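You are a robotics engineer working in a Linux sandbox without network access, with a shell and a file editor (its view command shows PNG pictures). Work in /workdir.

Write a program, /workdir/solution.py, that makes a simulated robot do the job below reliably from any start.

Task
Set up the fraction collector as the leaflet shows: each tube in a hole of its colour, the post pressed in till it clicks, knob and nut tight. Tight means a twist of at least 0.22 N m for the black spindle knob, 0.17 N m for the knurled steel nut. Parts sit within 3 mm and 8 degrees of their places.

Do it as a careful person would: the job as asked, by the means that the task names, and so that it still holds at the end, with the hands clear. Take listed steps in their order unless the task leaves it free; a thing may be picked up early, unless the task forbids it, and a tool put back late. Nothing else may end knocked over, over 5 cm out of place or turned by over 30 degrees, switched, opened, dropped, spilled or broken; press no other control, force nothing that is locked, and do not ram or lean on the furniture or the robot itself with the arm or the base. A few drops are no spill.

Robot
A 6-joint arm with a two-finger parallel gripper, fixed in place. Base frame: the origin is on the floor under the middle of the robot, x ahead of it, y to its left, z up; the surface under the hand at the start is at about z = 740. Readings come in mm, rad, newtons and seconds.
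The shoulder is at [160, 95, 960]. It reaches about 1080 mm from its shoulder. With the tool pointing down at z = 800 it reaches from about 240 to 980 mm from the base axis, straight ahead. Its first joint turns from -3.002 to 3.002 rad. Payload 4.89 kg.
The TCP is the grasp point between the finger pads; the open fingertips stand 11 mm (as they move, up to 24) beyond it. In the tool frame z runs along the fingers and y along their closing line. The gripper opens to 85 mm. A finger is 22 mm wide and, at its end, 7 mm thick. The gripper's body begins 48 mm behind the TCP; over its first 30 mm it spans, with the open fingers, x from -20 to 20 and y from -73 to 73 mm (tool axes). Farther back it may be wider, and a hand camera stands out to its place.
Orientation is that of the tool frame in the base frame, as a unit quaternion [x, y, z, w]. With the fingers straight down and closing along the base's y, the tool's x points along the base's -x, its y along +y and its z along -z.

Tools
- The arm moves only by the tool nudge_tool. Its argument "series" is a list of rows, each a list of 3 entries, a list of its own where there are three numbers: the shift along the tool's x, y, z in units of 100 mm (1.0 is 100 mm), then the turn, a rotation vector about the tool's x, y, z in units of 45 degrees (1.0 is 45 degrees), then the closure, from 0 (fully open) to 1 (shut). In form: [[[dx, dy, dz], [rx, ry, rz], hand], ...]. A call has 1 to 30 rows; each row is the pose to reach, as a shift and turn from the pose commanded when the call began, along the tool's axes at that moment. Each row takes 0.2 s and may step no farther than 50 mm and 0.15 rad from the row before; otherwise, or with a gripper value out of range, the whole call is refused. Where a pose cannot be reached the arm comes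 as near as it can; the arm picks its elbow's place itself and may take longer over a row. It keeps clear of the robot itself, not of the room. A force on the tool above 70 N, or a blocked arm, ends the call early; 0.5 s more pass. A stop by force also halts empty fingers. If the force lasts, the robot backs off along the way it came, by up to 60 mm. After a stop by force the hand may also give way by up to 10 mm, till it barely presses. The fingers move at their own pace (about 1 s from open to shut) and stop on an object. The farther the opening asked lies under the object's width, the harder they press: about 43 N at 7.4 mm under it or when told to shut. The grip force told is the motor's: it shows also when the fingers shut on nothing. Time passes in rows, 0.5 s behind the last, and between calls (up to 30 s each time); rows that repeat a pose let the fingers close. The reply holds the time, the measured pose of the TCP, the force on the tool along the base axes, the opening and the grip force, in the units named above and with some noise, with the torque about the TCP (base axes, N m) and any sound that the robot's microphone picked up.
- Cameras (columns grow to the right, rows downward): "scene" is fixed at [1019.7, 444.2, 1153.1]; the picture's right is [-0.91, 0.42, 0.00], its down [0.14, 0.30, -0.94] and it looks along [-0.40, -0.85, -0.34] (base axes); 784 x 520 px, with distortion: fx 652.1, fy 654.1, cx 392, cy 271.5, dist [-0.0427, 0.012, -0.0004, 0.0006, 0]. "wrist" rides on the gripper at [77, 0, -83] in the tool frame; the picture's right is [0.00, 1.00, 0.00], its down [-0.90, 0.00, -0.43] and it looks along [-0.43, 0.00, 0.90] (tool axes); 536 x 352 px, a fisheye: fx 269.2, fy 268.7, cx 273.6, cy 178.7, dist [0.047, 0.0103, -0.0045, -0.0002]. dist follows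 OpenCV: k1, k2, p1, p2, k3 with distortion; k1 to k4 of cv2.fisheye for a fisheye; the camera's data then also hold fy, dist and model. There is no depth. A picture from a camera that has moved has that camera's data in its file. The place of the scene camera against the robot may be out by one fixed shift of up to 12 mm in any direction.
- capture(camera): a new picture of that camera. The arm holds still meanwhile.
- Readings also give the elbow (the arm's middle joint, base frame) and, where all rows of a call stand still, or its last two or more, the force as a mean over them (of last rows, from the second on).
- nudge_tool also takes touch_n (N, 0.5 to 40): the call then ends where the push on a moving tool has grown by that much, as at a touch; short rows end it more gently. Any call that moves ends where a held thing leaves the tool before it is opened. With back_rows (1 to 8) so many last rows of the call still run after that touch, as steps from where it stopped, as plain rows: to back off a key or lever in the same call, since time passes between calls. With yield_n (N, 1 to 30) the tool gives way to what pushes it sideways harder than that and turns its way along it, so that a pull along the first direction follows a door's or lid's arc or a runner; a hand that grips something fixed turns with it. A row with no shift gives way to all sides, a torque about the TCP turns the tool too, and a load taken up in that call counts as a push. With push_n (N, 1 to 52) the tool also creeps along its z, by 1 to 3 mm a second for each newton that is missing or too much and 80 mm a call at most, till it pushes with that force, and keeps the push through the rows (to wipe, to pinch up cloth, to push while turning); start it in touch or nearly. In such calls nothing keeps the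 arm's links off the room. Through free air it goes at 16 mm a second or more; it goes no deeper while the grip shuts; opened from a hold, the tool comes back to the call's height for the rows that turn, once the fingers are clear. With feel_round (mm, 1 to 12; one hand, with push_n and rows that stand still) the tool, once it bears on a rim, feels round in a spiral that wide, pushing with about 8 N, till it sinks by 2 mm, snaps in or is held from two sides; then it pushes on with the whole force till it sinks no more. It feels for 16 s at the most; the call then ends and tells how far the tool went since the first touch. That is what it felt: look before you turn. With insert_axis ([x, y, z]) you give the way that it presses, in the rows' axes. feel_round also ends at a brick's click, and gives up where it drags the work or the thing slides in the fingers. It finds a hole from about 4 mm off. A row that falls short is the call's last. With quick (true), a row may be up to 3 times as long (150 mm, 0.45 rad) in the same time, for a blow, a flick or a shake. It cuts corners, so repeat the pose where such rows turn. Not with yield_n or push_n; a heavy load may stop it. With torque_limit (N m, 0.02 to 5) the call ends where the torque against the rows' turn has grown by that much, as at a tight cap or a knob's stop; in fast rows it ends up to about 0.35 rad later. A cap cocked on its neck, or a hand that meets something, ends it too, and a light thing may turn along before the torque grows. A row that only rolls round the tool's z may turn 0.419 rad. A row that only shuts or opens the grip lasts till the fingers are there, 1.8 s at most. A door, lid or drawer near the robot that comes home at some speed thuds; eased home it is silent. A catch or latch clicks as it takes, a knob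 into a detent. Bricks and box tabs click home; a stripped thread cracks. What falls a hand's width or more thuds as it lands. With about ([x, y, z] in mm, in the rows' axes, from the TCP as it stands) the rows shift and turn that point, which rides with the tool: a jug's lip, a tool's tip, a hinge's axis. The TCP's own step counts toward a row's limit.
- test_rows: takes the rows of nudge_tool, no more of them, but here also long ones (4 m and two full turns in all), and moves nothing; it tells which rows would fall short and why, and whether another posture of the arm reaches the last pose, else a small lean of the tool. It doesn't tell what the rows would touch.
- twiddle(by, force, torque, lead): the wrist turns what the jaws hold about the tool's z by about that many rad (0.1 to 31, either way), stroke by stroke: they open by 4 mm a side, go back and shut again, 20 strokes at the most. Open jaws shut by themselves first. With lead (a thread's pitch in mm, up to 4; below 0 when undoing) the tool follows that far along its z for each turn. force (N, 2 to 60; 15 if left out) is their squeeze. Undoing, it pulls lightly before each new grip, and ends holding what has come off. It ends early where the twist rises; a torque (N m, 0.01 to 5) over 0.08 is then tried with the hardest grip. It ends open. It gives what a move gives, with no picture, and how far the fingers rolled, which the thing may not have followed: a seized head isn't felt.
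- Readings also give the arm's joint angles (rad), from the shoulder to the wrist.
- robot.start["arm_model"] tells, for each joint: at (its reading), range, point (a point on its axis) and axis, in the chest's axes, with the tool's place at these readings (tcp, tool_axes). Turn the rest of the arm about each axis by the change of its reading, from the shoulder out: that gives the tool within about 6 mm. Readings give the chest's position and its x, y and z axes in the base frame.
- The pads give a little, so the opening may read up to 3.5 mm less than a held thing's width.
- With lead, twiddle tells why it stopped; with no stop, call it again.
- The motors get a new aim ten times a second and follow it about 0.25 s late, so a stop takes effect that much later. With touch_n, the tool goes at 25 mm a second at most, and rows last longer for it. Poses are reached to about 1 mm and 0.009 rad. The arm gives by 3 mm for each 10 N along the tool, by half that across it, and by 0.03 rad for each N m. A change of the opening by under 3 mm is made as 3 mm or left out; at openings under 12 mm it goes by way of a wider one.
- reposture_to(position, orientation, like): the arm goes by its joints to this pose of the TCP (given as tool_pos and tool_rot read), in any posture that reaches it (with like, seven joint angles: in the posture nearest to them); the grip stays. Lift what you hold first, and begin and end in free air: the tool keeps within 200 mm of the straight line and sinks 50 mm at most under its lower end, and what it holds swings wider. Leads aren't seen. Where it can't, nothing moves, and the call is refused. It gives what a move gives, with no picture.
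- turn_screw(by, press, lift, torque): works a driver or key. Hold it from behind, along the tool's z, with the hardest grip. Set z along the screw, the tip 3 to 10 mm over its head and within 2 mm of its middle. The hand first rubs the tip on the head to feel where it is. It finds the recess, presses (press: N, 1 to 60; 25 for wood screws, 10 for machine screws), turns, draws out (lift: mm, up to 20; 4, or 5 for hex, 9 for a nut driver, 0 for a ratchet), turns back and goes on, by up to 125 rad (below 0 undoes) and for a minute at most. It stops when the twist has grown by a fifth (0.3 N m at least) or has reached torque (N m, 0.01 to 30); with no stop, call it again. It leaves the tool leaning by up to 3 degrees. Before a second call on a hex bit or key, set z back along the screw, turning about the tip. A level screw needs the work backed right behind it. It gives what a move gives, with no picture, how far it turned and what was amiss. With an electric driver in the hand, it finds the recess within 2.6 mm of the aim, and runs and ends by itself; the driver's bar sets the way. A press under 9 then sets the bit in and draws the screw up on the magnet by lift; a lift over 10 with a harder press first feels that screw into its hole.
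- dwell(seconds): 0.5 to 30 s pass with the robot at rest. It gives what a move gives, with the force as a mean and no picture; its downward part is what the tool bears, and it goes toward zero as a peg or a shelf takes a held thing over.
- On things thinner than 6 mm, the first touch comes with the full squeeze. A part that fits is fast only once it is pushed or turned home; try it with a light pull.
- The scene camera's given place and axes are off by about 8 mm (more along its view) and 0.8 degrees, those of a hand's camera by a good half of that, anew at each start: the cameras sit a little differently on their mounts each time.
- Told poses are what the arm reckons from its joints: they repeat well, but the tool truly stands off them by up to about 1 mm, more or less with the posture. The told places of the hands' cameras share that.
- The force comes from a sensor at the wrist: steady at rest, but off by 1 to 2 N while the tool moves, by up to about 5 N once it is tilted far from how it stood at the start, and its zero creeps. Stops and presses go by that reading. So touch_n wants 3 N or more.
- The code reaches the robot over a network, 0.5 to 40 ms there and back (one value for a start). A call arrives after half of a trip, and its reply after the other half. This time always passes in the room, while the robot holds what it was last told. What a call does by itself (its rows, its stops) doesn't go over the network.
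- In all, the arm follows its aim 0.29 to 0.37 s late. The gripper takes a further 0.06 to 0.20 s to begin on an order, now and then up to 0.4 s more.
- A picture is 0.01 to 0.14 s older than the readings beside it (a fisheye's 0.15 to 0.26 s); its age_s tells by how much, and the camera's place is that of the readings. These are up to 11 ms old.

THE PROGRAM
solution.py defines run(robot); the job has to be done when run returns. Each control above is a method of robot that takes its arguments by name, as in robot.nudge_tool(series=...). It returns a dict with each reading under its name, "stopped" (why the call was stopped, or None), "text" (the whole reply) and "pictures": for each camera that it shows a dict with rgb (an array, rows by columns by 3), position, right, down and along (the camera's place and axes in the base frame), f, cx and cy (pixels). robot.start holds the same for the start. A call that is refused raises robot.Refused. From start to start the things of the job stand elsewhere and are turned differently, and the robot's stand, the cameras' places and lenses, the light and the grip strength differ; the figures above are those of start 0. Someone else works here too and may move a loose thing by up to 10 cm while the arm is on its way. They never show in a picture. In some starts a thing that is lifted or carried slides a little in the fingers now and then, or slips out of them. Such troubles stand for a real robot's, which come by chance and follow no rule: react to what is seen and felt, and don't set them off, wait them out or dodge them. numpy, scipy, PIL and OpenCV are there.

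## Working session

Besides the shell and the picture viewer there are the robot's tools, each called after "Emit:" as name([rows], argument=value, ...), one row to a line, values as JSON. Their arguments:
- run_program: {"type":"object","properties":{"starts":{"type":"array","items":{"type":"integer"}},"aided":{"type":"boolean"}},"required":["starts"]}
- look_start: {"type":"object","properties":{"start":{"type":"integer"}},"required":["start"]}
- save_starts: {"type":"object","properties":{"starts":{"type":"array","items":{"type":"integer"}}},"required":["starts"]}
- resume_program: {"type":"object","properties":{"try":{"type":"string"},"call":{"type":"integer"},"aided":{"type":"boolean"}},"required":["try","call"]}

Start 0 reads:
t: 0.0
tool_pos: [441.3, -208.8, 1053.2]
tool_rot: [-0.001, 1.0, -0.002, -0.001]
ft_force: [0.0, 0.0, 0.0]
wrist_torque: [0.0, 0.0, 0.0]
grip_width: 85.2
grip_force: 0.0
joint angles: [-0.813, -0.164, 0.0, 1.951, 1.789, 1.574, -0.813]
elbow: [17.2, 55.0, 1379.0]
chest position: [0.1, -0.0, 960.1]
chest axes: [[1.0, 0.0004, 0.0], [-0.0004, 1.0, 0.0], [0.0, 0.0, 1.0]]
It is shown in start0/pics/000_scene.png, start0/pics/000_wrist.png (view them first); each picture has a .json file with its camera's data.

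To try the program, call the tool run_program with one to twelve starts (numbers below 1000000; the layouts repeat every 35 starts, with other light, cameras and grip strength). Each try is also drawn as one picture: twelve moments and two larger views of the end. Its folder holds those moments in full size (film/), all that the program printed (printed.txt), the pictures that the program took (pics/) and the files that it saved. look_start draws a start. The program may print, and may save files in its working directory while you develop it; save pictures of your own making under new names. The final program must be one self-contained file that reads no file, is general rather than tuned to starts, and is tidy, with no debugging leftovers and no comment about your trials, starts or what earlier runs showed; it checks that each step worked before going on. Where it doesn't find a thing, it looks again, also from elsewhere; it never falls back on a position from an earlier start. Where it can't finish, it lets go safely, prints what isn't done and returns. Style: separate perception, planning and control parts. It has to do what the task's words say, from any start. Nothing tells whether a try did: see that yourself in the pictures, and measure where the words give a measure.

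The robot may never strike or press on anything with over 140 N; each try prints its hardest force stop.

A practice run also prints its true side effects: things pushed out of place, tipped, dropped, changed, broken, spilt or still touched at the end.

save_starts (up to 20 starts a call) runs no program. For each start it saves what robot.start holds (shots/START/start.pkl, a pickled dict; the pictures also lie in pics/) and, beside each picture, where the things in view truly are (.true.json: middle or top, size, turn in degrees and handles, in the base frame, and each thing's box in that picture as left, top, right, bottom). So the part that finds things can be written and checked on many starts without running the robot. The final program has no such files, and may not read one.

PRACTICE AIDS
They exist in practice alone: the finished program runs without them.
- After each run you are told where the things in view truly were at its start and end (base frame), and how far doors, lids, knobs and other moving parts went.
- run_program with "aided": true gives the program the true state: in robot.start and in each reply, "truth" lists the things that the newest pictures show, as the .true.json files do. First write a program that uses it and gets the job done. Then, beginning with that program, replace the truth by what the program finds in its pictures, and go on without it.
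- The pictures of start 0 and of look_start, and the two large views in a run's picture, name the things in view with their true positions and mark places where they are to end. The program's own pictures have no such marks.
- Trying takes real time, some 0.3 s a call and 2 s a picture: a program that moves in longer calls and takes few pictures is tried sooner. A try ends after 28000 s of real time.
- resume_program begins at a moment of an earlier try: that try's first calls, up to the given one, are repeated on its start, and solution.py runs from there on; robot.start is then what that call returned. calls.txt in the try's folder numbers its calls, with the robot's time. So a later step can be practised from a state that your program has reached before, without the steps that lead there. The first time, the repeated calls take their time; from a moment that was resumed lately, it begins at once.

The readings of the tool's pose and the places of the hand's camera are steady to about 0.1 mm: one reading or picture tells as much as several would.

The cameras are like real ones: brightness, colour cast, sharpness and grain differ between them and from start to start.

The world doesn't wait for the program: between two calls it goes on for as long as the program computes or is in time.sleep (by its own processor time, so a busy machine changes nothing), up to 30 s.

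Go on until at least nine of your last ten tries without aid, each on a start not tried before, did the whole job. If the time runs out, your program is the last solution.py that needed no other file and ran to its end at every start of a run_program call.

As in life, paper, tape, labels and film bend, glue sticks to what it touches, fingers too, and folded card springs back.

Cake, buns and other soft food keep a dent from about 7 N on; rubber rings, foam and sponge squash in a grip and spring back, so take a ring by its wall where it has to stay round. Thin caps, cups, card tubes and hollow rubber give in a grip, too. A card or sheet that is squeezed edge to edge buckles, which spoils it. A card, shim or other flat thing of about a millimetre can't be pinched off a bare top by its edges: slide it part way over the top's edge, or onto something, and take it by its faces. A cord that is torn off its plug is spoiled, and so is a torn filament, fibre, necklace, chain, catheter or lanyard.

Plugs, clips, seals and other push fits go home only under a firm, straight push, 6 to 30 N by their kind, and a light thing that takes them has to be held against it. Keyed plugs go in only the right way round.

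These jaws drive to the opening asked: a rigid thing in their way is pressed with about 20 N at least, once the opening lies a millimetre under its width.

```bash
cd /workdir; ls -laR . | head -50; cat start0/pics/*.json; nproc; free -g; python3 -V; pip list 2>/dev/null
```

```text
.:
total 16
drwxr-xr-x  4 agent agent 4096 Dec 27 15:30 .
drwxr-xr-x 22 root  root  4096 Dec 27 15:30 ..
drwxr-xr-x  2 agent agent 4096 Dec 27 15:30 pics
drwxr-xr-x  3 agent agent 4096 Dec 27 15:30 start0

./pics:
total 8
drwxr-xr-x 2 agent agent 4096 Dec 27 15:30 .
drwxr-xr-x 4 agent agent 4096 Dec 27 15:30 ..

./start0:
total 12
drwxr-xr-x 3 agent agent 4096 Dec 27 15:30 .
drwxr-xr-x 4 agent agent 4096 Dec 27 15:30 ..
drwxr-xr-x 2 agent agent 4096 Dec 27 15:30 pics

./start0/pics:
total 824
drwxr-xr-x 2 agent agent   4096 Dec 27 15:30 .
drwxr-xr-x 3 agent agent   4096 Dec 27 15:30 ..
-rw-r--r-- 1 agent agent    271 Jan  1  1970 000_scene.json
-rw-r--r-- 1 agent agent 507844 Jan  1  1970 000_scene.png
-rw-r--r-- 1 agent agent    271 Jan  1  1970 000_wrist.json
-rw-r--r-- 1 agent agent 318654 Jan  1  1970 000_wrist.png
{"position": [1019.7, 444.2, 1153.1], "right": [-0.9054, 0.4245, 0.0], "down": [0.1423, 0.3035, -0.9421], "along": [-0.4, -0.853, -0.3352], "f": 652.1, "cx": 392.0, "cy": 271.5, "fy": 654.1, "dist": [-0.0427, 0.012, -0.0004, 0.0006, 0], "model": "radial", "age_s": 0.091}{"position": [364.7, -207.6, 1136.1], "right": [-0.0014, 1.0, -0.0029], "down": [0.9036, 0.0025, 0.4284], "along": [0.4284, -0.002, -0.9036], "f": 269.2, "cx": 273.6, "cy": 178.7, "fy": 268.7, "dist": [0.047, 0.0103, -0.0045, -0.0002], "model": "fisheye", "age_s": 0.206}2
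               total        used        free      shared  buff/cache   available
Mem:               3           0           3           0           0           3
Swap:              0           0           0
Python 3.13.15
```

View /workdir/start0/pics/000_scene.png

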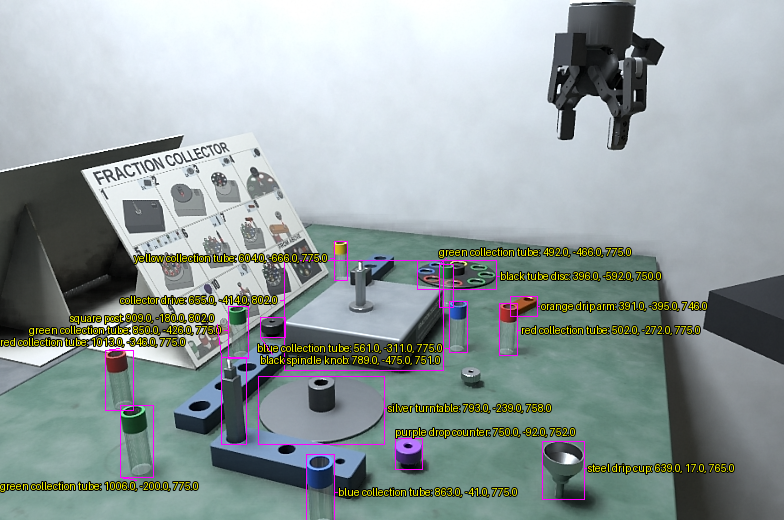

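View /workdir/start0/pics/000_wrist.png

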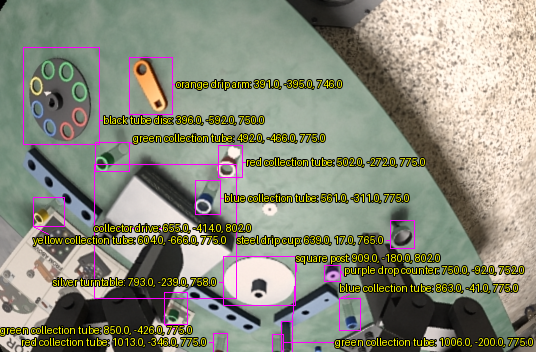

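Emit:
save_starts(starts=[0,1,2,3,4,5,6,7,8,9,10,11,12,13,14,15,16,17,18,19])

```text
shots/0: start.pkl, pics/000_scene.true.json, pics/000_wrist.true.json
shots/1: start.pkl, pics/000_scene.true.json, pics/000_wrist.true.json
shots/2: start.pkl, pics/000_scene.true.json, pics/000_wrist.true.json
shots/3: start.pkl, pics/000_scene.true.json, pics/000_wrist.true.json
shots/4: start.pkl, pics/000_scene.true.json, pics/000_wrist.true.json
shots/5: start.pkl, pics/000_scene.true.json, pics/000_wrist.true.json
shots/6: start.pkl, pics/000_scene.true.json, pics/000_wrist.true.json
shots/7: start.pkl, pics/000_scene.true.json, pics/000_wrist.true.json
shots/8: start.pkl, pics/000_scene.true.json, pics/000_wrist.true.json
shots/9: start.pkl, pics/000_scene.true.json, pics/000_wrist.true.json
shots/10: start.pkl, pics/000_scene.true.json, pics/000_wrist.true.json
shots/11: start.pkl, pics/000_scene.true.json, pics/000_wrist.true.json
shots/12: start.pkl, pics/000_scene.true.json, pics/000_wrist.true.json
shots/13: start.pkl, pics/000_scene.true.json, pics/000_wrist.true.json
shots/14: start.pkl, pics/000_scene.true.json, pics/000_wrist.true.json
shots/15: start.pkl, pics/000_scene.true.json, pics/000_wrist.true.json
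shots/16: start.pkl, pics/000_scene.true.json, pics/000_wrist.true.json
shots/17: start.pkl, pics/000_scene.true.json, pics/000_wrist.true.json
shots/18: start.pkl, pics/000_scene.true.json, pics/000_wrist.true.json
shots/19: start.pkl, pics/000_scene.true.json, pics/000_wrist.true.json
```

Emit:
look_start(start=1)

```text
t: 0.0
tool_pos: [524.1, 198.5, 1095.9]
tool_rot: [-0.001, 1.0, 0.0, 0.0]
ft_force: [0.0, 0.0, 0.0]
wrist_torque: [0.0, 0.0, 0.0]
grip_width: 85.1
grip_force: 0.1
joint angles: [0.136, -0.005, 0.0, 1.698, 1.691, 1.571, 0.134]
elbow: [57.0, 7.0, 1385.0]
chest position: [-0.0, -0.0, 960.0]
chest axes: [[1.0, -0.0002, 0.0], [0.0002, 1.0, 0.0], [0.0, 0.0, 1.0]]
pictures: runs/002_start1/pics/000_scene.png, runs/002_start1/pics/000_wrist.png
```

View /workdir/runs/002_start1/pics/000_scene.png

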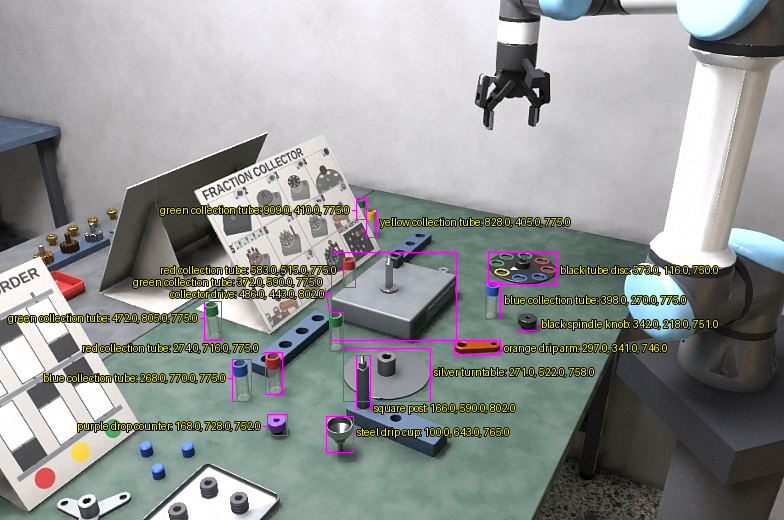

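View /workdir/runs/002_start1/pics/000_wrist.png

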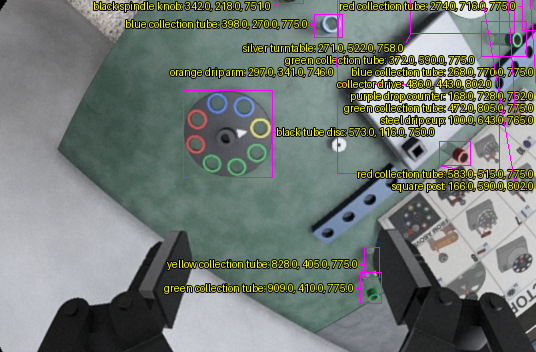

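```bash
cd /workdir; ls -R shots/0; cat shots/0/pics/000_scene.true.json; echo; cat shots/0/pics/000_wrist.true.json; python3 -c "
import pickle
d=pickle.load(open('shots/0/start.pkl','rb'))
for k,v in d.items():
    if k=='pictures':
        for c,p in v.items(): print(c,{a:(b if a!='rgb' else b.shape) for a,b in p.items()})
    else: print(k,v)
import numpy,scipy,cv2,PIL
print(numpy.__version__,scipy.__version__,cv2.__version__)
"
```

```text
shots/0:
pics
start.pkl

shots/0/pics:
000_scene.json
000_scene.png
000_scene.true.json
000_wrist.json
000_wrist.png
000_wrist.true.json
{"time_s": 0.0, "things": [{"name": "collector drive", "centre": [655.0, -414.0, 802.0], "size": [210.0, 177.0, 124.0], "yaw": -135.0, "tilt": 0, "foot_top_z": [740.0, 864.0], "box": [284, 260, 443, 370]}, {"name": "silver turntable", "centre": [793.0, -239.0, 758.0], "size": [152.0, 152.0, 36.0], "yaw": -138.0, "tilt": 0, "foot_top_z": [740.0, 776.0], "box": [258, 376, 384, 444]}, {"name": "black tube disc", "centre": [396.0, -592.0, 750.0], "size": [152.0, 152.0, 20.0], "yaw": -36.0, "tilt": 0, "foot_top_z": [740.0, 760.0], "box": [417, 260, 496, 289]}, {"name": "red collection tube", "centre": [1013.0, -346.0, 775.0], "size": [22.0, 22.0, 70.0], "yaw": -49.0, "tilt": 0, "foot_top_z": [740.0, 810.0], "box": [105, 350, 133, 410]}, {"name": "red collection tube", "centre": [502.0, -272.0, 775.0], "size": [22.0, 22.0, 70.0], "yaw": 9.0, "tilt": 0, "foot_top_z": [740.0, 810.0], "box": [499, 303, 517, 355]}, {"name": "green collection tube", "centre": [1006.0, -200.0, 775.0], "size": [22.0, 22.0, 70.0], "yaw": 166.0, "tilt": 0, "foot_top_z": [740.0, 810.0], "box": [120, 405, 153, 477]}, {"name": "green collection tube", "centre": [492.0, -466.0, 775.0], "size": [22.0, 22.0, 70.0], "yaw": 161.0, "tilt":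 0, "foot_top_z": [740.0, 810.0], "box": [439, 264, 453, 307]}, {"name": "green collection tube", "centre": [850.0, -426.0, 775.0], "size": [22.0, 22.0, 70.0], "yaw": 140.0, "tilt": 0, "foot_top_z": [740.0, 810.0], "box": [228, 306, 248, 358]}, {"name": "yellow collection tube", "centre": [604.0, -666.0, 775.0], "size": [22.0, 22.0, 70.0], "yaw": 21.0, "tilt": 0, "foot_top_z": [740.0, 810.0], "box": [334, 241, 347, 280]}, {"name": "blue collection tube", "centre": [863.0, -41.0, 775.0], "size": [22.0, 22.0, 70.0], "yaw": -175.0, "tilt": 0, "foot_top_z": [740.0, 810.0], "box": [306, 454, 334, 535]}, {"name": "blue collection tube", "centre": [561.0, -311.0, 775.0], "size": [22.0, 22.0, 70.0], "yaw": 165.0, "tilt": 0, "foot_top_z": [740.0, 810.0], "box": [449, 301, 467, 352]}, {"name": "orange drip arm", "centre": [391.0, -395.0, 746.0], "size": [85.0, 28.0, 12.0], "yaw": 22.0, "tilt": 0, "foot_top_z": [740.0, 752.0], "box": [510, 296, 537, 316]}, {"name": "purple drop counter", "centre": [750.0, -92.0, 752.0], "size": [28.0, 28.0, 25.0], "yaw": -115.0, "tilt": 0, "foot_top_z": [740.0, 765.0], "box": [395, 438, 422, 469]}, {"name": "steel drip cup", "centre": [639.0, 17.0, 765.0], "size": [38.0, 38.0, 51.0], "yaw": -89.0, "tilt": 0, "foot_top_z": [740.0, 791.0], "box": [542, 441, 584, 499]}, {"name": "black spindle knob", "centre": [789.0, -475.0, 751.0], "size": [36.0, 36.0, 22.0], "yaw": -127.0, "tilt": 0, "foot_top_z": [740.0, 762.0], "box": [260, 317, 285, 337]}, {"name": "square post", "centre": [909.0, -180.0, 802.0], "size": [14.0, 14.0, 116.0], "yaw": -135.0, "tilt": 0, "foot_top_z": [744.0, 860.0], "box": [221, 357, 246, 444]}]}
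{"time_s": 0.0, "things": [{"name": "collector drive", "centre": [655.0, -414.0, 802.0], "size": [210.0, 177.0, 124.0], "yaw": -135.0, "tilt": 0, "foot_top_z": [740.0, 864.0], "box": [94, 164, 236, 298]}, {"name": "silver turntable", "centre": [793.0, -239.0, 758.0], "size": [152.0, 152.0, 36.0], "yaw": -138.0, "tilt": 0, "foot_top_z": [740.0, 776.0], "box": [223, 256, 295, 305]}, {"name": "black tube disc", "centre": [396.0, -592.0, 750.0], "size": [152.0, 152.0, 20.0], "yaw": -36.0, "tilt": 0, "foot_top_z": [740.0, 760.0], "box": [23, 47, 99, 144]}, {"name": "red collection tube", "centre": [1013.0, -346.0, 775.0], "size": [22.0, 22.0, 70.0], "yaw": -49.0, "tilt": 0, "foot_top_z": [740.0, 810.0], "box": [213, 333, 227, 355]}, {"name": "red collection tube", "centre": [502.0, -272.0, 775.0], "size": [22.0, 22.0, 70.0], "yaw": 9.0, "tilt": 0, "foot_top_z": [740.0, 810.0], "box": [218, 145, 242, 177]}, {"name": "green collection tube", "centre": [1006.0, -200.0, 775.0], "size": [22.0, 22.0, 70.0], "yaw": 166.0, "tilt": 0, "foot_top_z": [740.0, 810.0], "box": [272, 334, 283, 362]}, {"name": "green collection tube", "centre": [492.0, -466.0, 775.0], "size": [22.0, 22.0, 70.0], "yaw": 161.0, "tilt": 0, "foot_top_z": [740.0, 810.0], "box": [95, 142, 129, 171]}, {"name": "green collection tube", "centre": [850.0, -426.0, 775.0], "size": [22.0, 22.0, 70.0], "yaw": 140.0, "tilt": 0, "foot_top_z": [740.0, 810.0], "box": [164, 292, 187, 324]}, {"name": "yellow collection tube", "centre": [604.0, -666.0, 775.0], "size": [22.0, 22.0, 70.0], "yaw": 21.0, "tilt": 0, "foot_top_z": [740.0, 810.0], "box": [33, 197, 64, 226]}, {"name": "blue collection tube", "centre": [863.0, -41.0, 775.0], "size": [22.0, 22.0, 70.0], "yaw": -175.0, "tilt": 0, "foot_top_z": [740.0, 810.0], "box": [339, 298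, 360, 330]}, {"name": "blue collection tube", "centre": [561.0, -311.0, 775.0], "size": [22.0, 22.0, 70.0], "yaw": 165.0, "tilt": 0, "foot_top_z": [740.0, 810.0], "box": [195, 180, 220, 214]}, {"name": "orange drip arm", "centre": [391.0, -395.0, 746.0], "size": [85.0, 28.0, 12.0], "yaw": 22.0, "tilt": 0, "foot_top_z": [740.0, 752.0], "box": [129, 57, 172, 114]}, {"name": "purple drop counter", "centre": [750.0, -92.0, 752.0], "size": [28.0, 28.0, 25.0], "yaw": -115.0, "tilt": 0, "foot_top_z": [740.0, 765.0], "box": [324, 265, 340, 281]}, {"name": "steel drip cup", "centre": [639.0, 17.0, 765.0], "size": [38.0, 38.0, 51.0], "yaw": -89.0, "tilt": 0, "foot_top_z": [740.0, 791.0], "box": [390, 220, 414, 248]}, {"name": "black spindle knob", "centre": [789.0, -475.0, 751.0], "size": [36.0, 36.0, 22.0], "yaw": -127.0, "tilt": 0, "foot_top_z": [740.0, 762.0]}, {"name": "square post", "centre": [909.0, -180.0, 802.0], "size": [14.0, 14.0, 116.0], "yaw": -135.0, "tilt": 0, "foot_top_z": [744.0, 860.0], "box": [281, 321, 292, 358]}]}stopped None
text t: 0.0
tool_pos: [441.3, -208.8, 1053.2]
tool_rot: [-0.001, 1.0, -0.002, -0.001]
ft_force: [0.0, 0.0, 0.0]
wrist_torque: [0.0, 0.0, 0.0]
grip_width: 85.2
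grip_force: 0.0
joint angles: [-0.813, -0.164, 0.0, 1.951, 1.789, 1.574, -0.813]
elbow: [17.2, 55.0, 1379.0]
chest position: [0.1, -0.0, 960.1]
chest axes: [[1.0, 0.0004, 0.0], [-0.0004, 1.0, 0.0], [0.0, 0.0, 1.0]]
t 0.0
tool_pos [441.3, -208.8, 1053.2]
tool_rot [-0.001, 1.0, -0.002, -0.001]
ft_force [0.0, 0.0, 0.0]
wrist_torque [0.0, 0.0, 0.0]
grip_width 85.2
grip_force 0.0
joint angles [-0.813, -0.164, 0.0, 1.951, 1.789, 1.574, -0.813]
elbow [17.2, 55.0, 1379.0]
chest position [0.1, -0.0, 960.1]
chest axes [[1.0, 0.0004, 0.0], [-0.0004, 1.0, 0.0], [0.0, 0.0, 1.0]]
scene {'position': array([1019.7,  444.2, 1153.1]), 'right': array([-0.9054,  0.4245,  0.    ]), 'down': array([ 0.1423,  0.3035, -0.9421]), 'along': array([-0.4   , -0.853 , -0.3352]), 'f': 652.1, 'cx': 392.0, 'cy': 271.5, 'fy': 654.1, 'dist': array([-0.0427,  0.012 , -0.0004,  0.0006,  0.    ]), 'model': 'radial', 'age_s': 0.091, 'rgb': (520, 784, 3)}
wrist {'position': array([ 364.7, -207.6, 1136.1]), 'right': array([-0.0014,  1.    , -0.0029]), 'down': array([0.9036, 0.0025, 0.4284]), 'along': array([ 0.4284, -0.002 , -0.9036]), 'f': 269.2, 'cx': 273.6, 'cy': 178.7, 'fy': 268.7, 'dist': array([ 0.047 ,  0.0103, -0.0045, -0.0002]), 'model': 'fisheye', 'age_s': 0.206, 'rgb': (352, 536, 3)}
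arm_model {'at': [-0.81297, -0.16458, 0.0, 1.9518, 1.78879, 1.57341, -0.81367], 'range': [[-2.96706, 2.96706], [-1.65806, 1.95477], [0.0, 0.0], [0.03491, 2.86234], [-1.15192, 4.76475], [-2.96706, 2.96706], [-3.05433, 3.05433]], 'point': [[60.0, 0.0, 0.0], [160.2, 94.9, 0.0], [160.2, 94.9, 0.0], [17.2, 55.4, 419.3], [280.4, -222.7, 335.0], [372.6, -135.4, 335.0], [441.3, -208.3, 235.2]], 'axis': [[0.0, 0.0, 1.0], [0.7263, 0.6874, 0.0], [0.0, 0.0, 0.0], [0.7263, 0.6874, 0.0], [-0.7263, -0.6874, 0.0], [-0.6874, 0.7263, -0.0014], [-0.001, -0.0029, -1.0]], 'slides': [False, False, False, False, False, False, False], 'tcp': [441.1, -208.7, 93.1], 'tool_axes': [[-1.0, -0.0007, 0.001], [-0.0007, 1.0, -0.0029], [-0.001, -0.0029, -1.0]]}
2.3.5 1.16.1 4.12.0
```

Emit:
save_starts(starts=[20,21,22,23,24,25,26,27,28,29,30,31,32,33,34])

```text
shots/20: start.pkl, pics/000_scene.true.json, pics/000_wrist.true.json
shots/21: start.pkl, pics/000_scene.true.json, pics/000_wrist.true.json
shots/22: start.pkl, pics/000_scene.true.json, pics/000_wrist.true.json
shots/23: start.pkl, pics/000_scene.true.json, pics/000_wrist.true.json
shots/24: start.pkl, pics/000_scene.true.json, pics/000_wrist.true.json
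shots/25: start.pkl, pics/000_scene.true.json, pics/000_wrist.true.json
shots/26: start.pkl, pics/000_scene.true.json, pics/000_wrist.true.json
shots/27: start.pkl, pics/000_scene.true.json, pics/000_wrist.true.json
shots/28: start.pkl, pics/000_scene.true.json, pics/000_wrist.true.json
shots/29: start.pkl, pics/000_scene.true.json, pics/000_wrist.true.json
shots/30: start.pkl, pics/000_scene.true.json, pics/000_wrist.true.json
shots/31: start.pkl, pics/000_scene.true.json, pics/000_wrist.true.json
shots/32: start.pkl, pics/000_scene.true.json, pics/000_wrist.true.json
shots/33: start.pkl, pics/000_scene.true.json, pics/000_wrist.true.json
shots/34: start.pkl, pics/000_scene.true.json, pics/000_wrist.true.json
```

```bash
cd /workdir; cat > lay.py <<'E'
import json,pickle,numpy as np
for s in range(35):
    d=pickle.load(open(f'shots/{s}/start.pkl','rb'))
    T={}
    for c in ['scene','wrist']:
        for t in json.load(open(f'shots/{s}/pics/000_{c}.true.json'))['things']:
            T[(t['name'],tuple(t['centre']))]=t
    print(s,'tool',d['tool_pos'],d['tool_rot'],'chest',d['chest position'],'sh',d['arm_model']['point'][1],'cam',d['pictures']['scene']['position'],d['pictures']['scene']['rgb'].shape,d['pictures']['wrist']['rgb'].shape, d['pictures']['wrist']['f'],len(T))
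    if s<6:
      for k in sorted(T): t=T[k];print('    ',t['name'],t['centre'],t['size'],t['yaw'],t['foot_top_z'],{a:b for a,b in t.items() if a not in('name','centre','size','yaw','foot_top_z','box','tilt')})
E
python3 lay.py
```

```text
0 tool [441.3, -208.8, 1053.2] [-0.001, 1.0, -0.002, -0.001] chest [0.1, -0.0, 960.1] sh [160.2, 94.9, 0.0] cam [1019.7  444.2 1153.1] (520, 784, 3) (352, 536, 3) 269.2 16
     black spindle knob [789.0, -475.0, 751.0] [36.0, 36.0, 22.0] -127.0 [740.0, 762.0] {}
     black tube disc [396.0, -592.0, 750.0] [152.0, 152.0, 20.0] -36.0 [740.0, 760.0] {}
     blue collection tube [561.0, -311.0, 775.0] [22.0, 22.0, 70.0] 165.0 [740.0, 810.0] {}
     blue collection tube [863.0, -41.0, 775.0] [22.0, 22.0, 70.0] -175.0 [740.0, 810.0] {}
     collector drive [655.0, -414.0, 802.0] [210.0, 177.0, 124.0] -135.0 [740.0, 864.0] {}
     green collection tube [492.0, -466.0, 775.0] [22.0, 22.0, 70.0] 161.0 [740.0, 810.0] {}
     green collection tube [850.0, -426.0, 775.0] [22.0, 22.0, 70.0] 140.0 [740.0, 810.0] {}
     green collection tube [1006.0, -200.0, 775.0] [22.0, 22.0, 70.0] 166.0 [740.0, 810.0] {}
     orange drip arm [391.0, -395.0, 746.0] [85.0, 28.0, 12.0] 22.0 [740.0, 752.0] {}
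     purple drop counter [750.0, -92.0, 752.0] [28.0, 28.0, 25.0] -115.0 [740.0, 765.0] {}
     red collection tube [502.0, -272.0, 775.0] [22.0, 22.0, 70.0] 9.0 [740.0, 810.0] {}
     red collection tube [1013.0, -346.0, 775.0] [22.0, 22.0, 70.0] -49.0 [740.0, 810.0] {}
     silver turntable [793.0, -239.0, 758.0] [152.0, 152.0, 36.0] -138.0 [740.0, 776.0] {}
     square post [909.0, -180.0, 802.0] [14.0, 14.0, 116.0] -135.0 [744.0, 860.0] {}
     steel drip cup [639.0, 17.0, 765.0] [38.0, 38.0, 51.0] -89.0 [740.0, 791.0] {}
     yellow collection tube [604.0, -666.0, 775.0] [22.0, 22.0, 70.0] 21.0 [740.0, 810.0] {}
1 tool [524.1, 198.5, 1095.9] [-0.001, 1.0, 0.0, 0.0] chest [-0.0, -0.0, 960.0] sh [41.3, 136.7, 0.0] cam [-678.2  797.1 1456.6] (520, 784, 3) (352, 536, 3) 269.2 16
     black spindle knob [342.0, 218.0, 751.0] [36.0, 36.0, 22.0] 4.0 [740.0, 762.0] {}
     black tube disc [573.0, 116.0, 750.0] [152.0, 152.0, 20.0] -167.0 [740.0, 760.0] {}
     blue collection tube [268.0, 770.0, 775.0] [22.0, 22.0, 70.0] 39.0 [740.0, 810.0] {}
     blue collection tube [398.0, 270.0, 775.0] [22.0, 22.0, 70.0] -43.0 [740.0, 810.0] {}
     collector drive [486.0, 443.0, 802.0] [210.0, 177.0, 124.0] -45.0 [740.0, 864.0] {}
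     green collection tube [372.0, 590.0, 775.0] [22.0, 22.0, 70.0] -174.0 [740.0, 810.0] {}
     green collection tube [472.0, 805.0, 775.0] [22.0, 22.0, 70.0] -84.0 [740.0, 810.0] {}
     green collection tube [909.0, 410.0, 775.0] [22.0, 22.0, 70.0] -116.0 [740.0, 810.0] {}
     orange drip arm [297.0, 341.0, 746.0] [85.0, 28.0, 12.0] -103.0 [740.0, 752.0] {}
     purple drop counter [168.0, 728.0, 752.0] [28.0, 28.0, 25.0] -140.0 [740.0, 765.0] {}
     red collection tube [274.0, 716.0, 775.0] [22.0, 22.0, 70.0] 135.0 [740.0, 810.0] {}
     red collection tube [583.0, 515.0, 775.0] [22.0, 22.0, 70.0] 55.0 [740.0, 810.0] {}
     silver turntable [271.0, 522.0, 758.0] [152.0, 152.0, 36.0] -133.0 [740.0, 776.0] {}
     square post [166.0, 590.0, 802.0] [14.0, 14.0, 116.0] -48.0 [744.0, 860.0] {}
     steel drip cup [100.0, 643.0, 765.0] [38.0, 38.0, 51.0] -132.0 [740.0, 791.0] {}
     yellow collection tube [828.0, 405.0, 775.0] [22.0, 22.0, 70.0] 121.0 [740.0, 810.0] {}
2 tool [513.5, -17.8, 1006.9] [-0.001, 1.0, 0.0, 0.0] chest [0.1, -0.1, 960.0] sh [106.0, 130.1, 0.0] cam [ 838.9  440.3 1144. ] (520, 784, 3) (352, 536, 3) 269.2 16
     black spindle knob [448.0, -302.0, 751.0] [36.0, 36.0, 22.0] 127.0 [740.0, 762.0] {}
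     black tube disc [272.0, -685.0, 750.0] [152.0, 152.0, 20.0] 93.0 [740.0, 760.0] {}
     blue collection tube [616.0, -645.0, 775.0] [22.0, 22.0, 70.0] -66.0 [740.0, 810.0] {}
     blue collection tube [837.0, -365.0, 775.0] [22.0, 22.0, 70.0] -18.0 [740.0, 810.0] {}
     collector drive [514.0, -556.0, 802.0] [210.0, 177.0, 124.0] -135.0 [740.0, 864.0] {}
     green collection tube [328.0, -885.0, 775.0] [22.0, 22.0, 70.0] 154.0 [740.0, 810.0] {}
     green collection tube [764.0, -244.0, 775.0] [22.0, 22.0, 70.0] -176.0 [740.0, 810.0] {}
     green collection tube [853.0, -493.0, 775.0] [22.0, 22.0, 70.0] -137.0 [740.0, 810.0] {}
     orange drip arm [380.0, -476.0, 746.0] [85.0, 28.0, 12.0] 34.0 [740.0, 752.0] {}
     purple drop counter [468.0, -401.0, 752.0] [28.0, 28.0, 25.0] -35.0 [740.0, 765.0] {}
     red collection tube [403.0, -943.0, 775.0] [22.0, 22.0, 70.0] 143.0 [740.0, 810.0] {}
     red collection tube [527.0, -207.0, 775.0] [22.0, 22.0, 70.0] 106.0 [740.0, 810.0] {}
     silver turntable [637.0, -375.0, 758.0] [152.0, 152.0, 36.0] -135.0 [740.0, 776.0] {}
     square post [767.0, -343.0, 802.0] [14.0, 14.0, 116.0] -135.0 [744.0, 860.0] {}
     steel drip cup [791.0, -180.0, 765.0] [38.0, 38.0, 51.0] -134.0 [740.0, 791.0] {}
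     yellow collection tube [566.0, -679.0, 775.0] [22.0, 22.0, 70.0] -92.0 [740.0, 810.0] {}
3 tool [535.1, 268.1, 1001.1] [0.0, 1.0, 0.0, 0.0] chest [-0.1, -0.1, 960.1] sh [23.7, 133.1, 0.0] cam [-650.   664.3 1112. ] (520, 784, 3) (352, 536, 3) 269.2 16
     black spindle knob [68.0, 669.0, 751.0] [36.0, 36.0, 22.0] -154.0 [740.0, 762.0] {}
     black tube disc [484.0, 349.0, 750.0] [152.0, 152.0, 20.0] -148.0 [740.0, 760.0] {}
     blue collection tube [72.0, 910.0, 775.0] [22.0, 22.0, 70.0] -138.0 [740.0, 810.0] {}
     blue collection tube [488.0, 757.0, 775.0] [22.0, 22.0, 70.0] -124.0 [740.0, 810.0] {}
     collector drive [415.0, 655.0, 802.0] [210.0, 177.0, 124.0] -45.0 [740.0, 864.0] {}
     green collection tube [56.0, 759.0, 775.0] [22.0, 22.0, 70.0] -153.0 [740.0, 810.0] {}
     green collection tube [326.0, 574.0, 775.0] [22.0, 22.0, 70.0] 161.0 [740.0, 810.0] {}
     green collection tube [713.0, 435.0, 775.0] [22.0, 22.0, 70.0] -132.0 [740.0, 810.0] {}
     orange drip arm [112.0, 549.0, 746.0] [85.0, 28.0, 12.0] 41.0 [740.0, 752.0] {}
     purple drop counter [185.0, 672.0, 752.0] [28.0, 28.0, 25.0] 100.0 [740.0, 765.0] {}
     red collection tube [-15.0, 715.0, 775.0] [22.0, 22.0, 70.0] -123.0 [740.0, 810.0] {}
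     red collection tube [810.0, 550.0, 775.0] [22.0, 22.0, 70.0] -43.0 [740.0, 810.0] {}
     silver turntable [233.0, 778.0, 758.0] [152.0, 152.0, 36.0] -45.0 [740.0, 776.0] {}
     square post [180.0, 909.0, 802.0] [14.0, 14.0, 116.0] -45.0 [744.0, 860.0] {}
     steel drip cup [185.0, 993.0, 765.0] [38.0, 38.0, 51.0] 94.0 [740.0, 791.0] {}
     yellow collection tube [721.0, 582.0, 775.0] [22.0, 22.0, 70.0] -96.0 [740.0, 810.0] {}
4 tool [579.1, 127.4, 1045.9] [0.001, 1.0, 0.0, 0.0] chest [-0.0, -0.1, 960.0] sh [61.8, 138.0, 0.0] cam [-899.4  838.2 1382. ] (520, 784, 3) (352, 536, 3) 269.2 16
     black spindle knob [606.0, 268.0, 751.0] [36.0, 36.0, 22.0] -3.0 [740.0, 762.0] {}
     black tube disc [751.0, 109.0, 750.0] [152.0, 152.0, 20.0] 48.0 [740.0, 760.0] {}
     blue collection tube [641.0, 661.0, 775.0] [22.0, 22.0, 70.0] -83.0 [740.0, 810.0] {}
     blue collection tube [847.0, 419.0, 775.0] [22.0, 22.0, 70.0] -175.0 [740.0, 810.0] {}
     collector drive [698.0, 372.0, 802.0] [210.0, 177.0, 124.0] -45.0 [740.0, 864.0] {}
     green collection tube [439.0, 259.0, 775.0] [22.0, 22.0, 70.0] 56.0 [740.0, 810.0] {}
     green collection tube [670.0, 697.0, 775.0] [22.0, 22.0, 70.0] -147.0 [740.0, 810.0] {}
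     green collection tube [809.0, 270.0, 775.0] [22.0, 22.0, 70.0] -62.0 [740.0, 810.0] {}
     orange drip arm [566.0, 207.0, 746.0] [85.0, 28.0, 12.0] -44.0 [740.0, 752.0] {}
     purple drop counter [418.0, 425.0, 752.0] [28.0, 28.0, 25.0] 20.0 [740.0, 765.0] {}
     red collection tube [557.0, 758.0, 775.0] [22.0, 22.0, 70.0] 47.0 [740.0, 810.0] {}
     red collection tube [857.0, 209.0, 775.0] [22.0, 22.0, 70.0] 165.0 [740.0, 810.0] {}
     silver turntable [519.0, 510.0, 758.0] [152.0, 152.0, 36.0] -47.0 [740.0, 776.0] {}
     square post [449.0, 684.0, 802.0] [14.0, 14.0, 116.0] -43.0 [744.0, 860.0] {}
     steel drip cup [248.0, 534.0, 765.0] [38.0, 38.0, 51.0] 157.0 [740.0, 791.0] {}
     yellow collection tube [904.0, 176.0, 775.0] [22.0, 22.0, 70.0] 178.0 [740.0, 810.0] {}
5 tool [541.9, -173.3, 1068.8] [0.0, 1.0, -0.001, 0.001] chest [0.0, -0.1, 960.0] sh [139.0, 113.1, 0.0] cam [ 629.6  410.1 1300.5] (520, 784, 3) (352, 536, 3) 269.2 16
     black spindle knob [433.0, -379.0, 751.0] [36.0, 36.0, 22.0] 56.0 [740.0, 762.0] {}
     black tube disc [333.0, -679.0, 750.0] [152.0, 152.0, 20.0] -155.0 [740.0, 760.0] {}
     blue collection tube [298.0, -437.0, 775.0] [22.0, 22.0, 70.0] 67.0 [740.0, 810.0] {}
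     blue collection tube [744.0, -373.0, 775.0] [22.0, 22.0, 70.0] -28.0 [740.0, 810.0] {}
     collector drive [514.0, -556.0, 802.0] [210.0, 177.0, 124.0] -135.0 [740.0, 864.0] {}
     green collection tube [551.0, -146.0, 775.0] [22.0, 22.0, 70.0] -176.0 [740.0, 810.0] {}
     green collection tube [575.0, -664.0, 775.0] [22.0, 22.0, 70.0] -52.0 [740.0, 810.0] {}
     green collection tube [796.0, -490.0, 775.0] [22.0, 22.0, 70.0] 66.0 [740.0, 810.0] {}
     orange drip arm [411.0, -474.0, 746.0] [85.0, 28.0, 12.0] -143.0 [740.0, 752.0] {}
     purple drop counter [810.0, -333.0, 752.0] [28.0, 28.0, 25.0] 110.0 [740.0, 765.0] {}
     red collection tube [213.0, -561.0, 775.0] [22.0, 22.0, 70.0] 120.0 [740.0, 810.0] {}
     red collection tube [485.0, -258.0, 775.0] [22.0, 22.0, 70.0] 160.0 [740.0, 810.0] {}
     silver turntable [605.0, -351.0, 758.0] [152.0, 152.0, 36.0] -127.0 [740.0, 776.0] {}
     square post [767.0, -321.0, 802.0] [14.0, 14.0, 116.0] -135.0 [744.0, 860.0] {}
     steel drip cup [711.0, -182.0, 765.0] [38.0, 38.0, 51.0] 70.0 [740.0, 791.0] {}
     yellow collection tube [351.0, -927.0, 775.0] [22.0, 22.0, 70.0] -91.0 [740.0, 810.0] {}
6 tool [234.5, 508.6, 1099.6] [0.0, 1.0, 0.0, 0.0] chest [0.1, -0.0, 959.9] sh [-55.3, 75.9, 0.0] cam [ 378.4  998.7 1200.9] (520, 784, 3) (352, 536, 3) 269.2 16
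7 tool [436.6, -227.9, 1049.5] [0.0, 1.0, 0.0, 0.0] chest [0.1, 0.2, 959.9] sh [164.0, 90.7, 0.0] cam [ 242.6  574.3 1205.6] (520, 784, 3) (352, 536, 3) 269.2 16
8 tool [267.8, -447.8, 1034.4] [0.0, 1.0, 0.0, 0.0] chest [-0.2, 0.0, 959.9] sh [196.2, 21.9, 0.0] cam [ 745.5  384.  1220.3] (520, 784, 3) (352, 536, 3) 269.2 16
9 tool [338.8, 473.8, 1011.6] [0.0, 1.0, 0.0, -0.001] chest [0.2, -0.2, 959.9] sh [-38.2, 96.9, 0.0] cam [-182.2 1037.  1203.5] (520, 784, 3) (352, 536, 3) 269.2 16
10 tool [218.9, 416.5, 1052.6] [0.0, 1.0, 0.0, 0.0] chest [-0.0, 0.0, 960.1] sh [-48.2, 85.7, 0.0] cam [ -65.6  870.9 1176.1] (520, 784, 3) (352, 536, 3) 269.2 16
11 tool [386.5, 380.2, 1005.5] [0.002, 1.0, 0.001, -0.002] chest [0.0, -0.1, 959.9] sh [-16.8, 114.7, 0.0] cam [-520.5  589.7 1177.3] (520, 784, 3) (352, 536, 3) 269.2 16
12 tool [412.3, 203.9, 1012.0] [0.0, 1.0, 0.0, 0.0] chest [-0.1, 0.1, 960.0] sh [34.1, 135.5, 0.0] cam [ 447.3  712.8 1187.9] (520, 784, 3) (352, 536, 3) 269.2 16
13 tool [108.9, 609.3, 1099.4] [0.0, 1.0, 0.0, 0.0] chest [0.1, 0.0, 960.0] sh [-71.8, 40.9, 0.0] cam [-645.4  764.5 1368.8] (520, 784, 3) (352, 536, 3) 269.2 16
14 tool [415.8, 360.5, 1036.2] [0.0, 1.0, 0.0, 0.0] chest [-0.2, 0.0, 960.0] sh [-9.1, 119.5, 0.0] cam [   7.5 1266.  1275. ] (520, 784, 3) (352, 536, 3) 269.2 16
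15 tool [395.8, 443.4, 1046.4] [0.0, 1.0, 0.0, 0.0] chest [0.1, 0.0, 959.9] sh [-26.8, 107.3, 0.0] cam [-270.9  321.6 1179.3] (520, 784, 3) (352, 536, 3) 269.2 16
16 tool [332.0, 337.1, 1020.8] [-0.002, 1.0, 0.0, 0.0] chest [-0.0, -0.1, 960.0] sh [-15.4, 115.6, 0.0] cam [ 173.9  771.5 1205.1] (520, 784, 3) (352, 536, 3) 269.2 16
17 tool [207.1, -582.5, 1002.4] [0.0, 1.0, 0.0, 0.0] chest [-0.1, -0.0, 959.8] sh [198.0, 3.1, 0.0] cam [ 804.3  884.4 1155.4] (520, 784, 3) (352, 536, 3) 269.2 16
18 tool [554.2, 83.5, 1072.0] [0.0, 1.0, 0.0, 0.001] chest [-0.3, 0.0, 959.9] sh [74.2, 137.3, 0.0] cam [ 130.5  932.1 1106.8] (520, 784, 3) (352, 536, 3) 269.2 16
19 tool [-161.4, 606.8, 1023.0] [0.0, 1.0, 0.0, 0.0] chest [0.1, 0.0, 959.8] sh [-76.6, -19.4, 0.0] cam [-402.2 1025.7 1226.7] (520, 784, 3) (352, 536, 3) 269.2 16
20 tool [568.1, 98.5, 1046.6] [0.001, 1.0, 0.0, -0.001] chest [0.1, 0.0, 960.2] sh [69.7, 137.7, 0.0] cam [-849.7  667.  1569.6] (520, 784, 3) (352, 536, 3) 269.2 16
21 tool [461.9, -32.4, 1012.2] [-0.001, 1.0, -0.001, 0.001] chest [-0.0, -0.1, 960.0] sh [116.1, 126.1, 0.0] cam [ 262.9 1343.1 1279.5] (520, 784, 3) (352, 536, 3) 269.2 16
22 tool [561.1, 1.4, 1050.9] [0.001, 1.0, 0.0, 0.001] chest [0.0, -0.0, 960.1] sh [96.5, 133.1, 0.0] cam [ 201.   837.8 1262.3] (520, 784, 3) (352, 536, 3) 269.2 16
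23 tool [523.7, -317.6, 1056.4] [0.0, 1.0, 0.0, 0.0] chest [0.1, -0.0, 959.8] sh [162.9, 92.0, 0.0] cam [ -27.2  596.9 1138.2] (520, 784, 3) (352, 536, 3) 269.2 16
24 tool [506.4, 158.0, 1076.5] [-0.001, 1.0, 0.0, -0.001] chest [0.0, 0.1, 959.9] sh [52.7, 137.8, 0.0] cam [ -17.6  702.8 1191.2] (520, 784, 3) (352, 536, 3) 269.2 16
25 tool [414.2, -203.0, 1089.1] [-0.001, 1.0, -0.001, -0.001] chest [-0.2, -0.2, 959.9] sh [164.0, 90.7, 0.0] cam [ 975.1  315.1 1173.6] (520, 784, 3) (352, 536, 3) 269.2 16
26 tool [407.3, 193.2, 1073.0] [0.0, 1.0, 0.0, 0.001] chest [-0.2, -0.0, 960.1] sh [37.5, 136.1, 0.0] cam [-527.8  709.5 1236.5] (520, 784, 3) (352, 536, 3) 269.2 16
27 tool [-113.2, 426.7, 1026.9] [-0.001, 1.0, 0.0, 0.0] chest [0.0, -0.0, 960.0] sh [-77.4, -12.4, 0.0] cam [-508.   696.8 1143.1] (520, 784, 3) (352, 536, 3) 269.2 16
28 tool [385.4, 216.9, 1080.3] [0.0, 1.0, 0.0, 0.001] chest [-0.2, 0.1, 959.9] sh [27.5, 134.1, 0.0] cam [-491.3  854.3 1156.1] (520, 784, 3) (352, 536, 3) 269.2 16
29 tool [353.0, -522.9, 1080.7] [0.0, 1.0, 0.0, 0.0] chest [-0.1, -0.1, 960.1] sh [192.4, 38.9, 0.0] cam [ 194.9  501.6 1135.7] (520, 784, 3) (352, 536, 3) 269.2 16
30 tool [304.6, 543.8, 1004.9] [0.0, 1.0, 0.0, 0.0] chest [0.1, -0.1, 960.1] sh [-50.0, 83.4, 0.0] cam [-712.8 1068.3 1136.1] (520, 784, 3) (352, 536, 3) 269.2 16
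31 tool [559.9, -31.6, 1105.3] [0.0, 1.0, 0.0, 0.0] chest [-0.2, -0.0, 960.0] sh [105.2, 130.4, 0.0] cam [ 305.5  528.3 1271.9] (520, 784, 3) (352, 536, 3) 269.2 16
32 tool [556.8, -76.3, 1052.3] [0.0, 1.0, 0.0, 0.0] chest [-0.0, -0.0, 960.0] sh [116.6, 125.9, 0.0] cam [ 875.6  292.9 1279.1] (520, 784, 3) (352, 536, 3) 269.2 16
33 tool [549.3, 174.8, 1104.3] [0.001, 1.0, 0.0, -0.001] chest [-0.1, -0.0, 960.0] sh [48.6, 137.5, 0.0] cam [-248.  1056.3 1461.4] (520, 784, 3) (352, 536, 3) 269.2 16
34 tool [500.5, 218.4, 1102.1] [0.0, 1.0, 0.0, 0.0] chest [-0.0, -0.0, 959.8] sh [34.7, 135.7, 0.0] cam [  98.2  902.9 1399.7] (520, 784, 3) (352, 536, 3) 269.2 16
```

```bash
cd /workdir; cat > mont.py <<'E'
import pickle,numpy as np,cv2
for g in range(0,36,6):
    ims=[]
    for s in range(g,min(g+6,35)):
        d=pickle.load(open(f'shots/{s}/start.pkl','rb'))
        im=cv2.resize(d['pictures']['scene']['rgb'][:,:,::-1],(784,520)).copy()
        cv2.putText(im,str(s),(10,30),0,1,(0,0,255),2)
        ims.append(im)
    while len(ims)<6: ims.append(ims[0]*0)
    cv2.imwrite(f'pics/m{g}.png',np.vstack([np.hstack(ims[i:i+2]) for i in (0,2,4)]))
E
python3 mont.py
```

```text
(no output)
```

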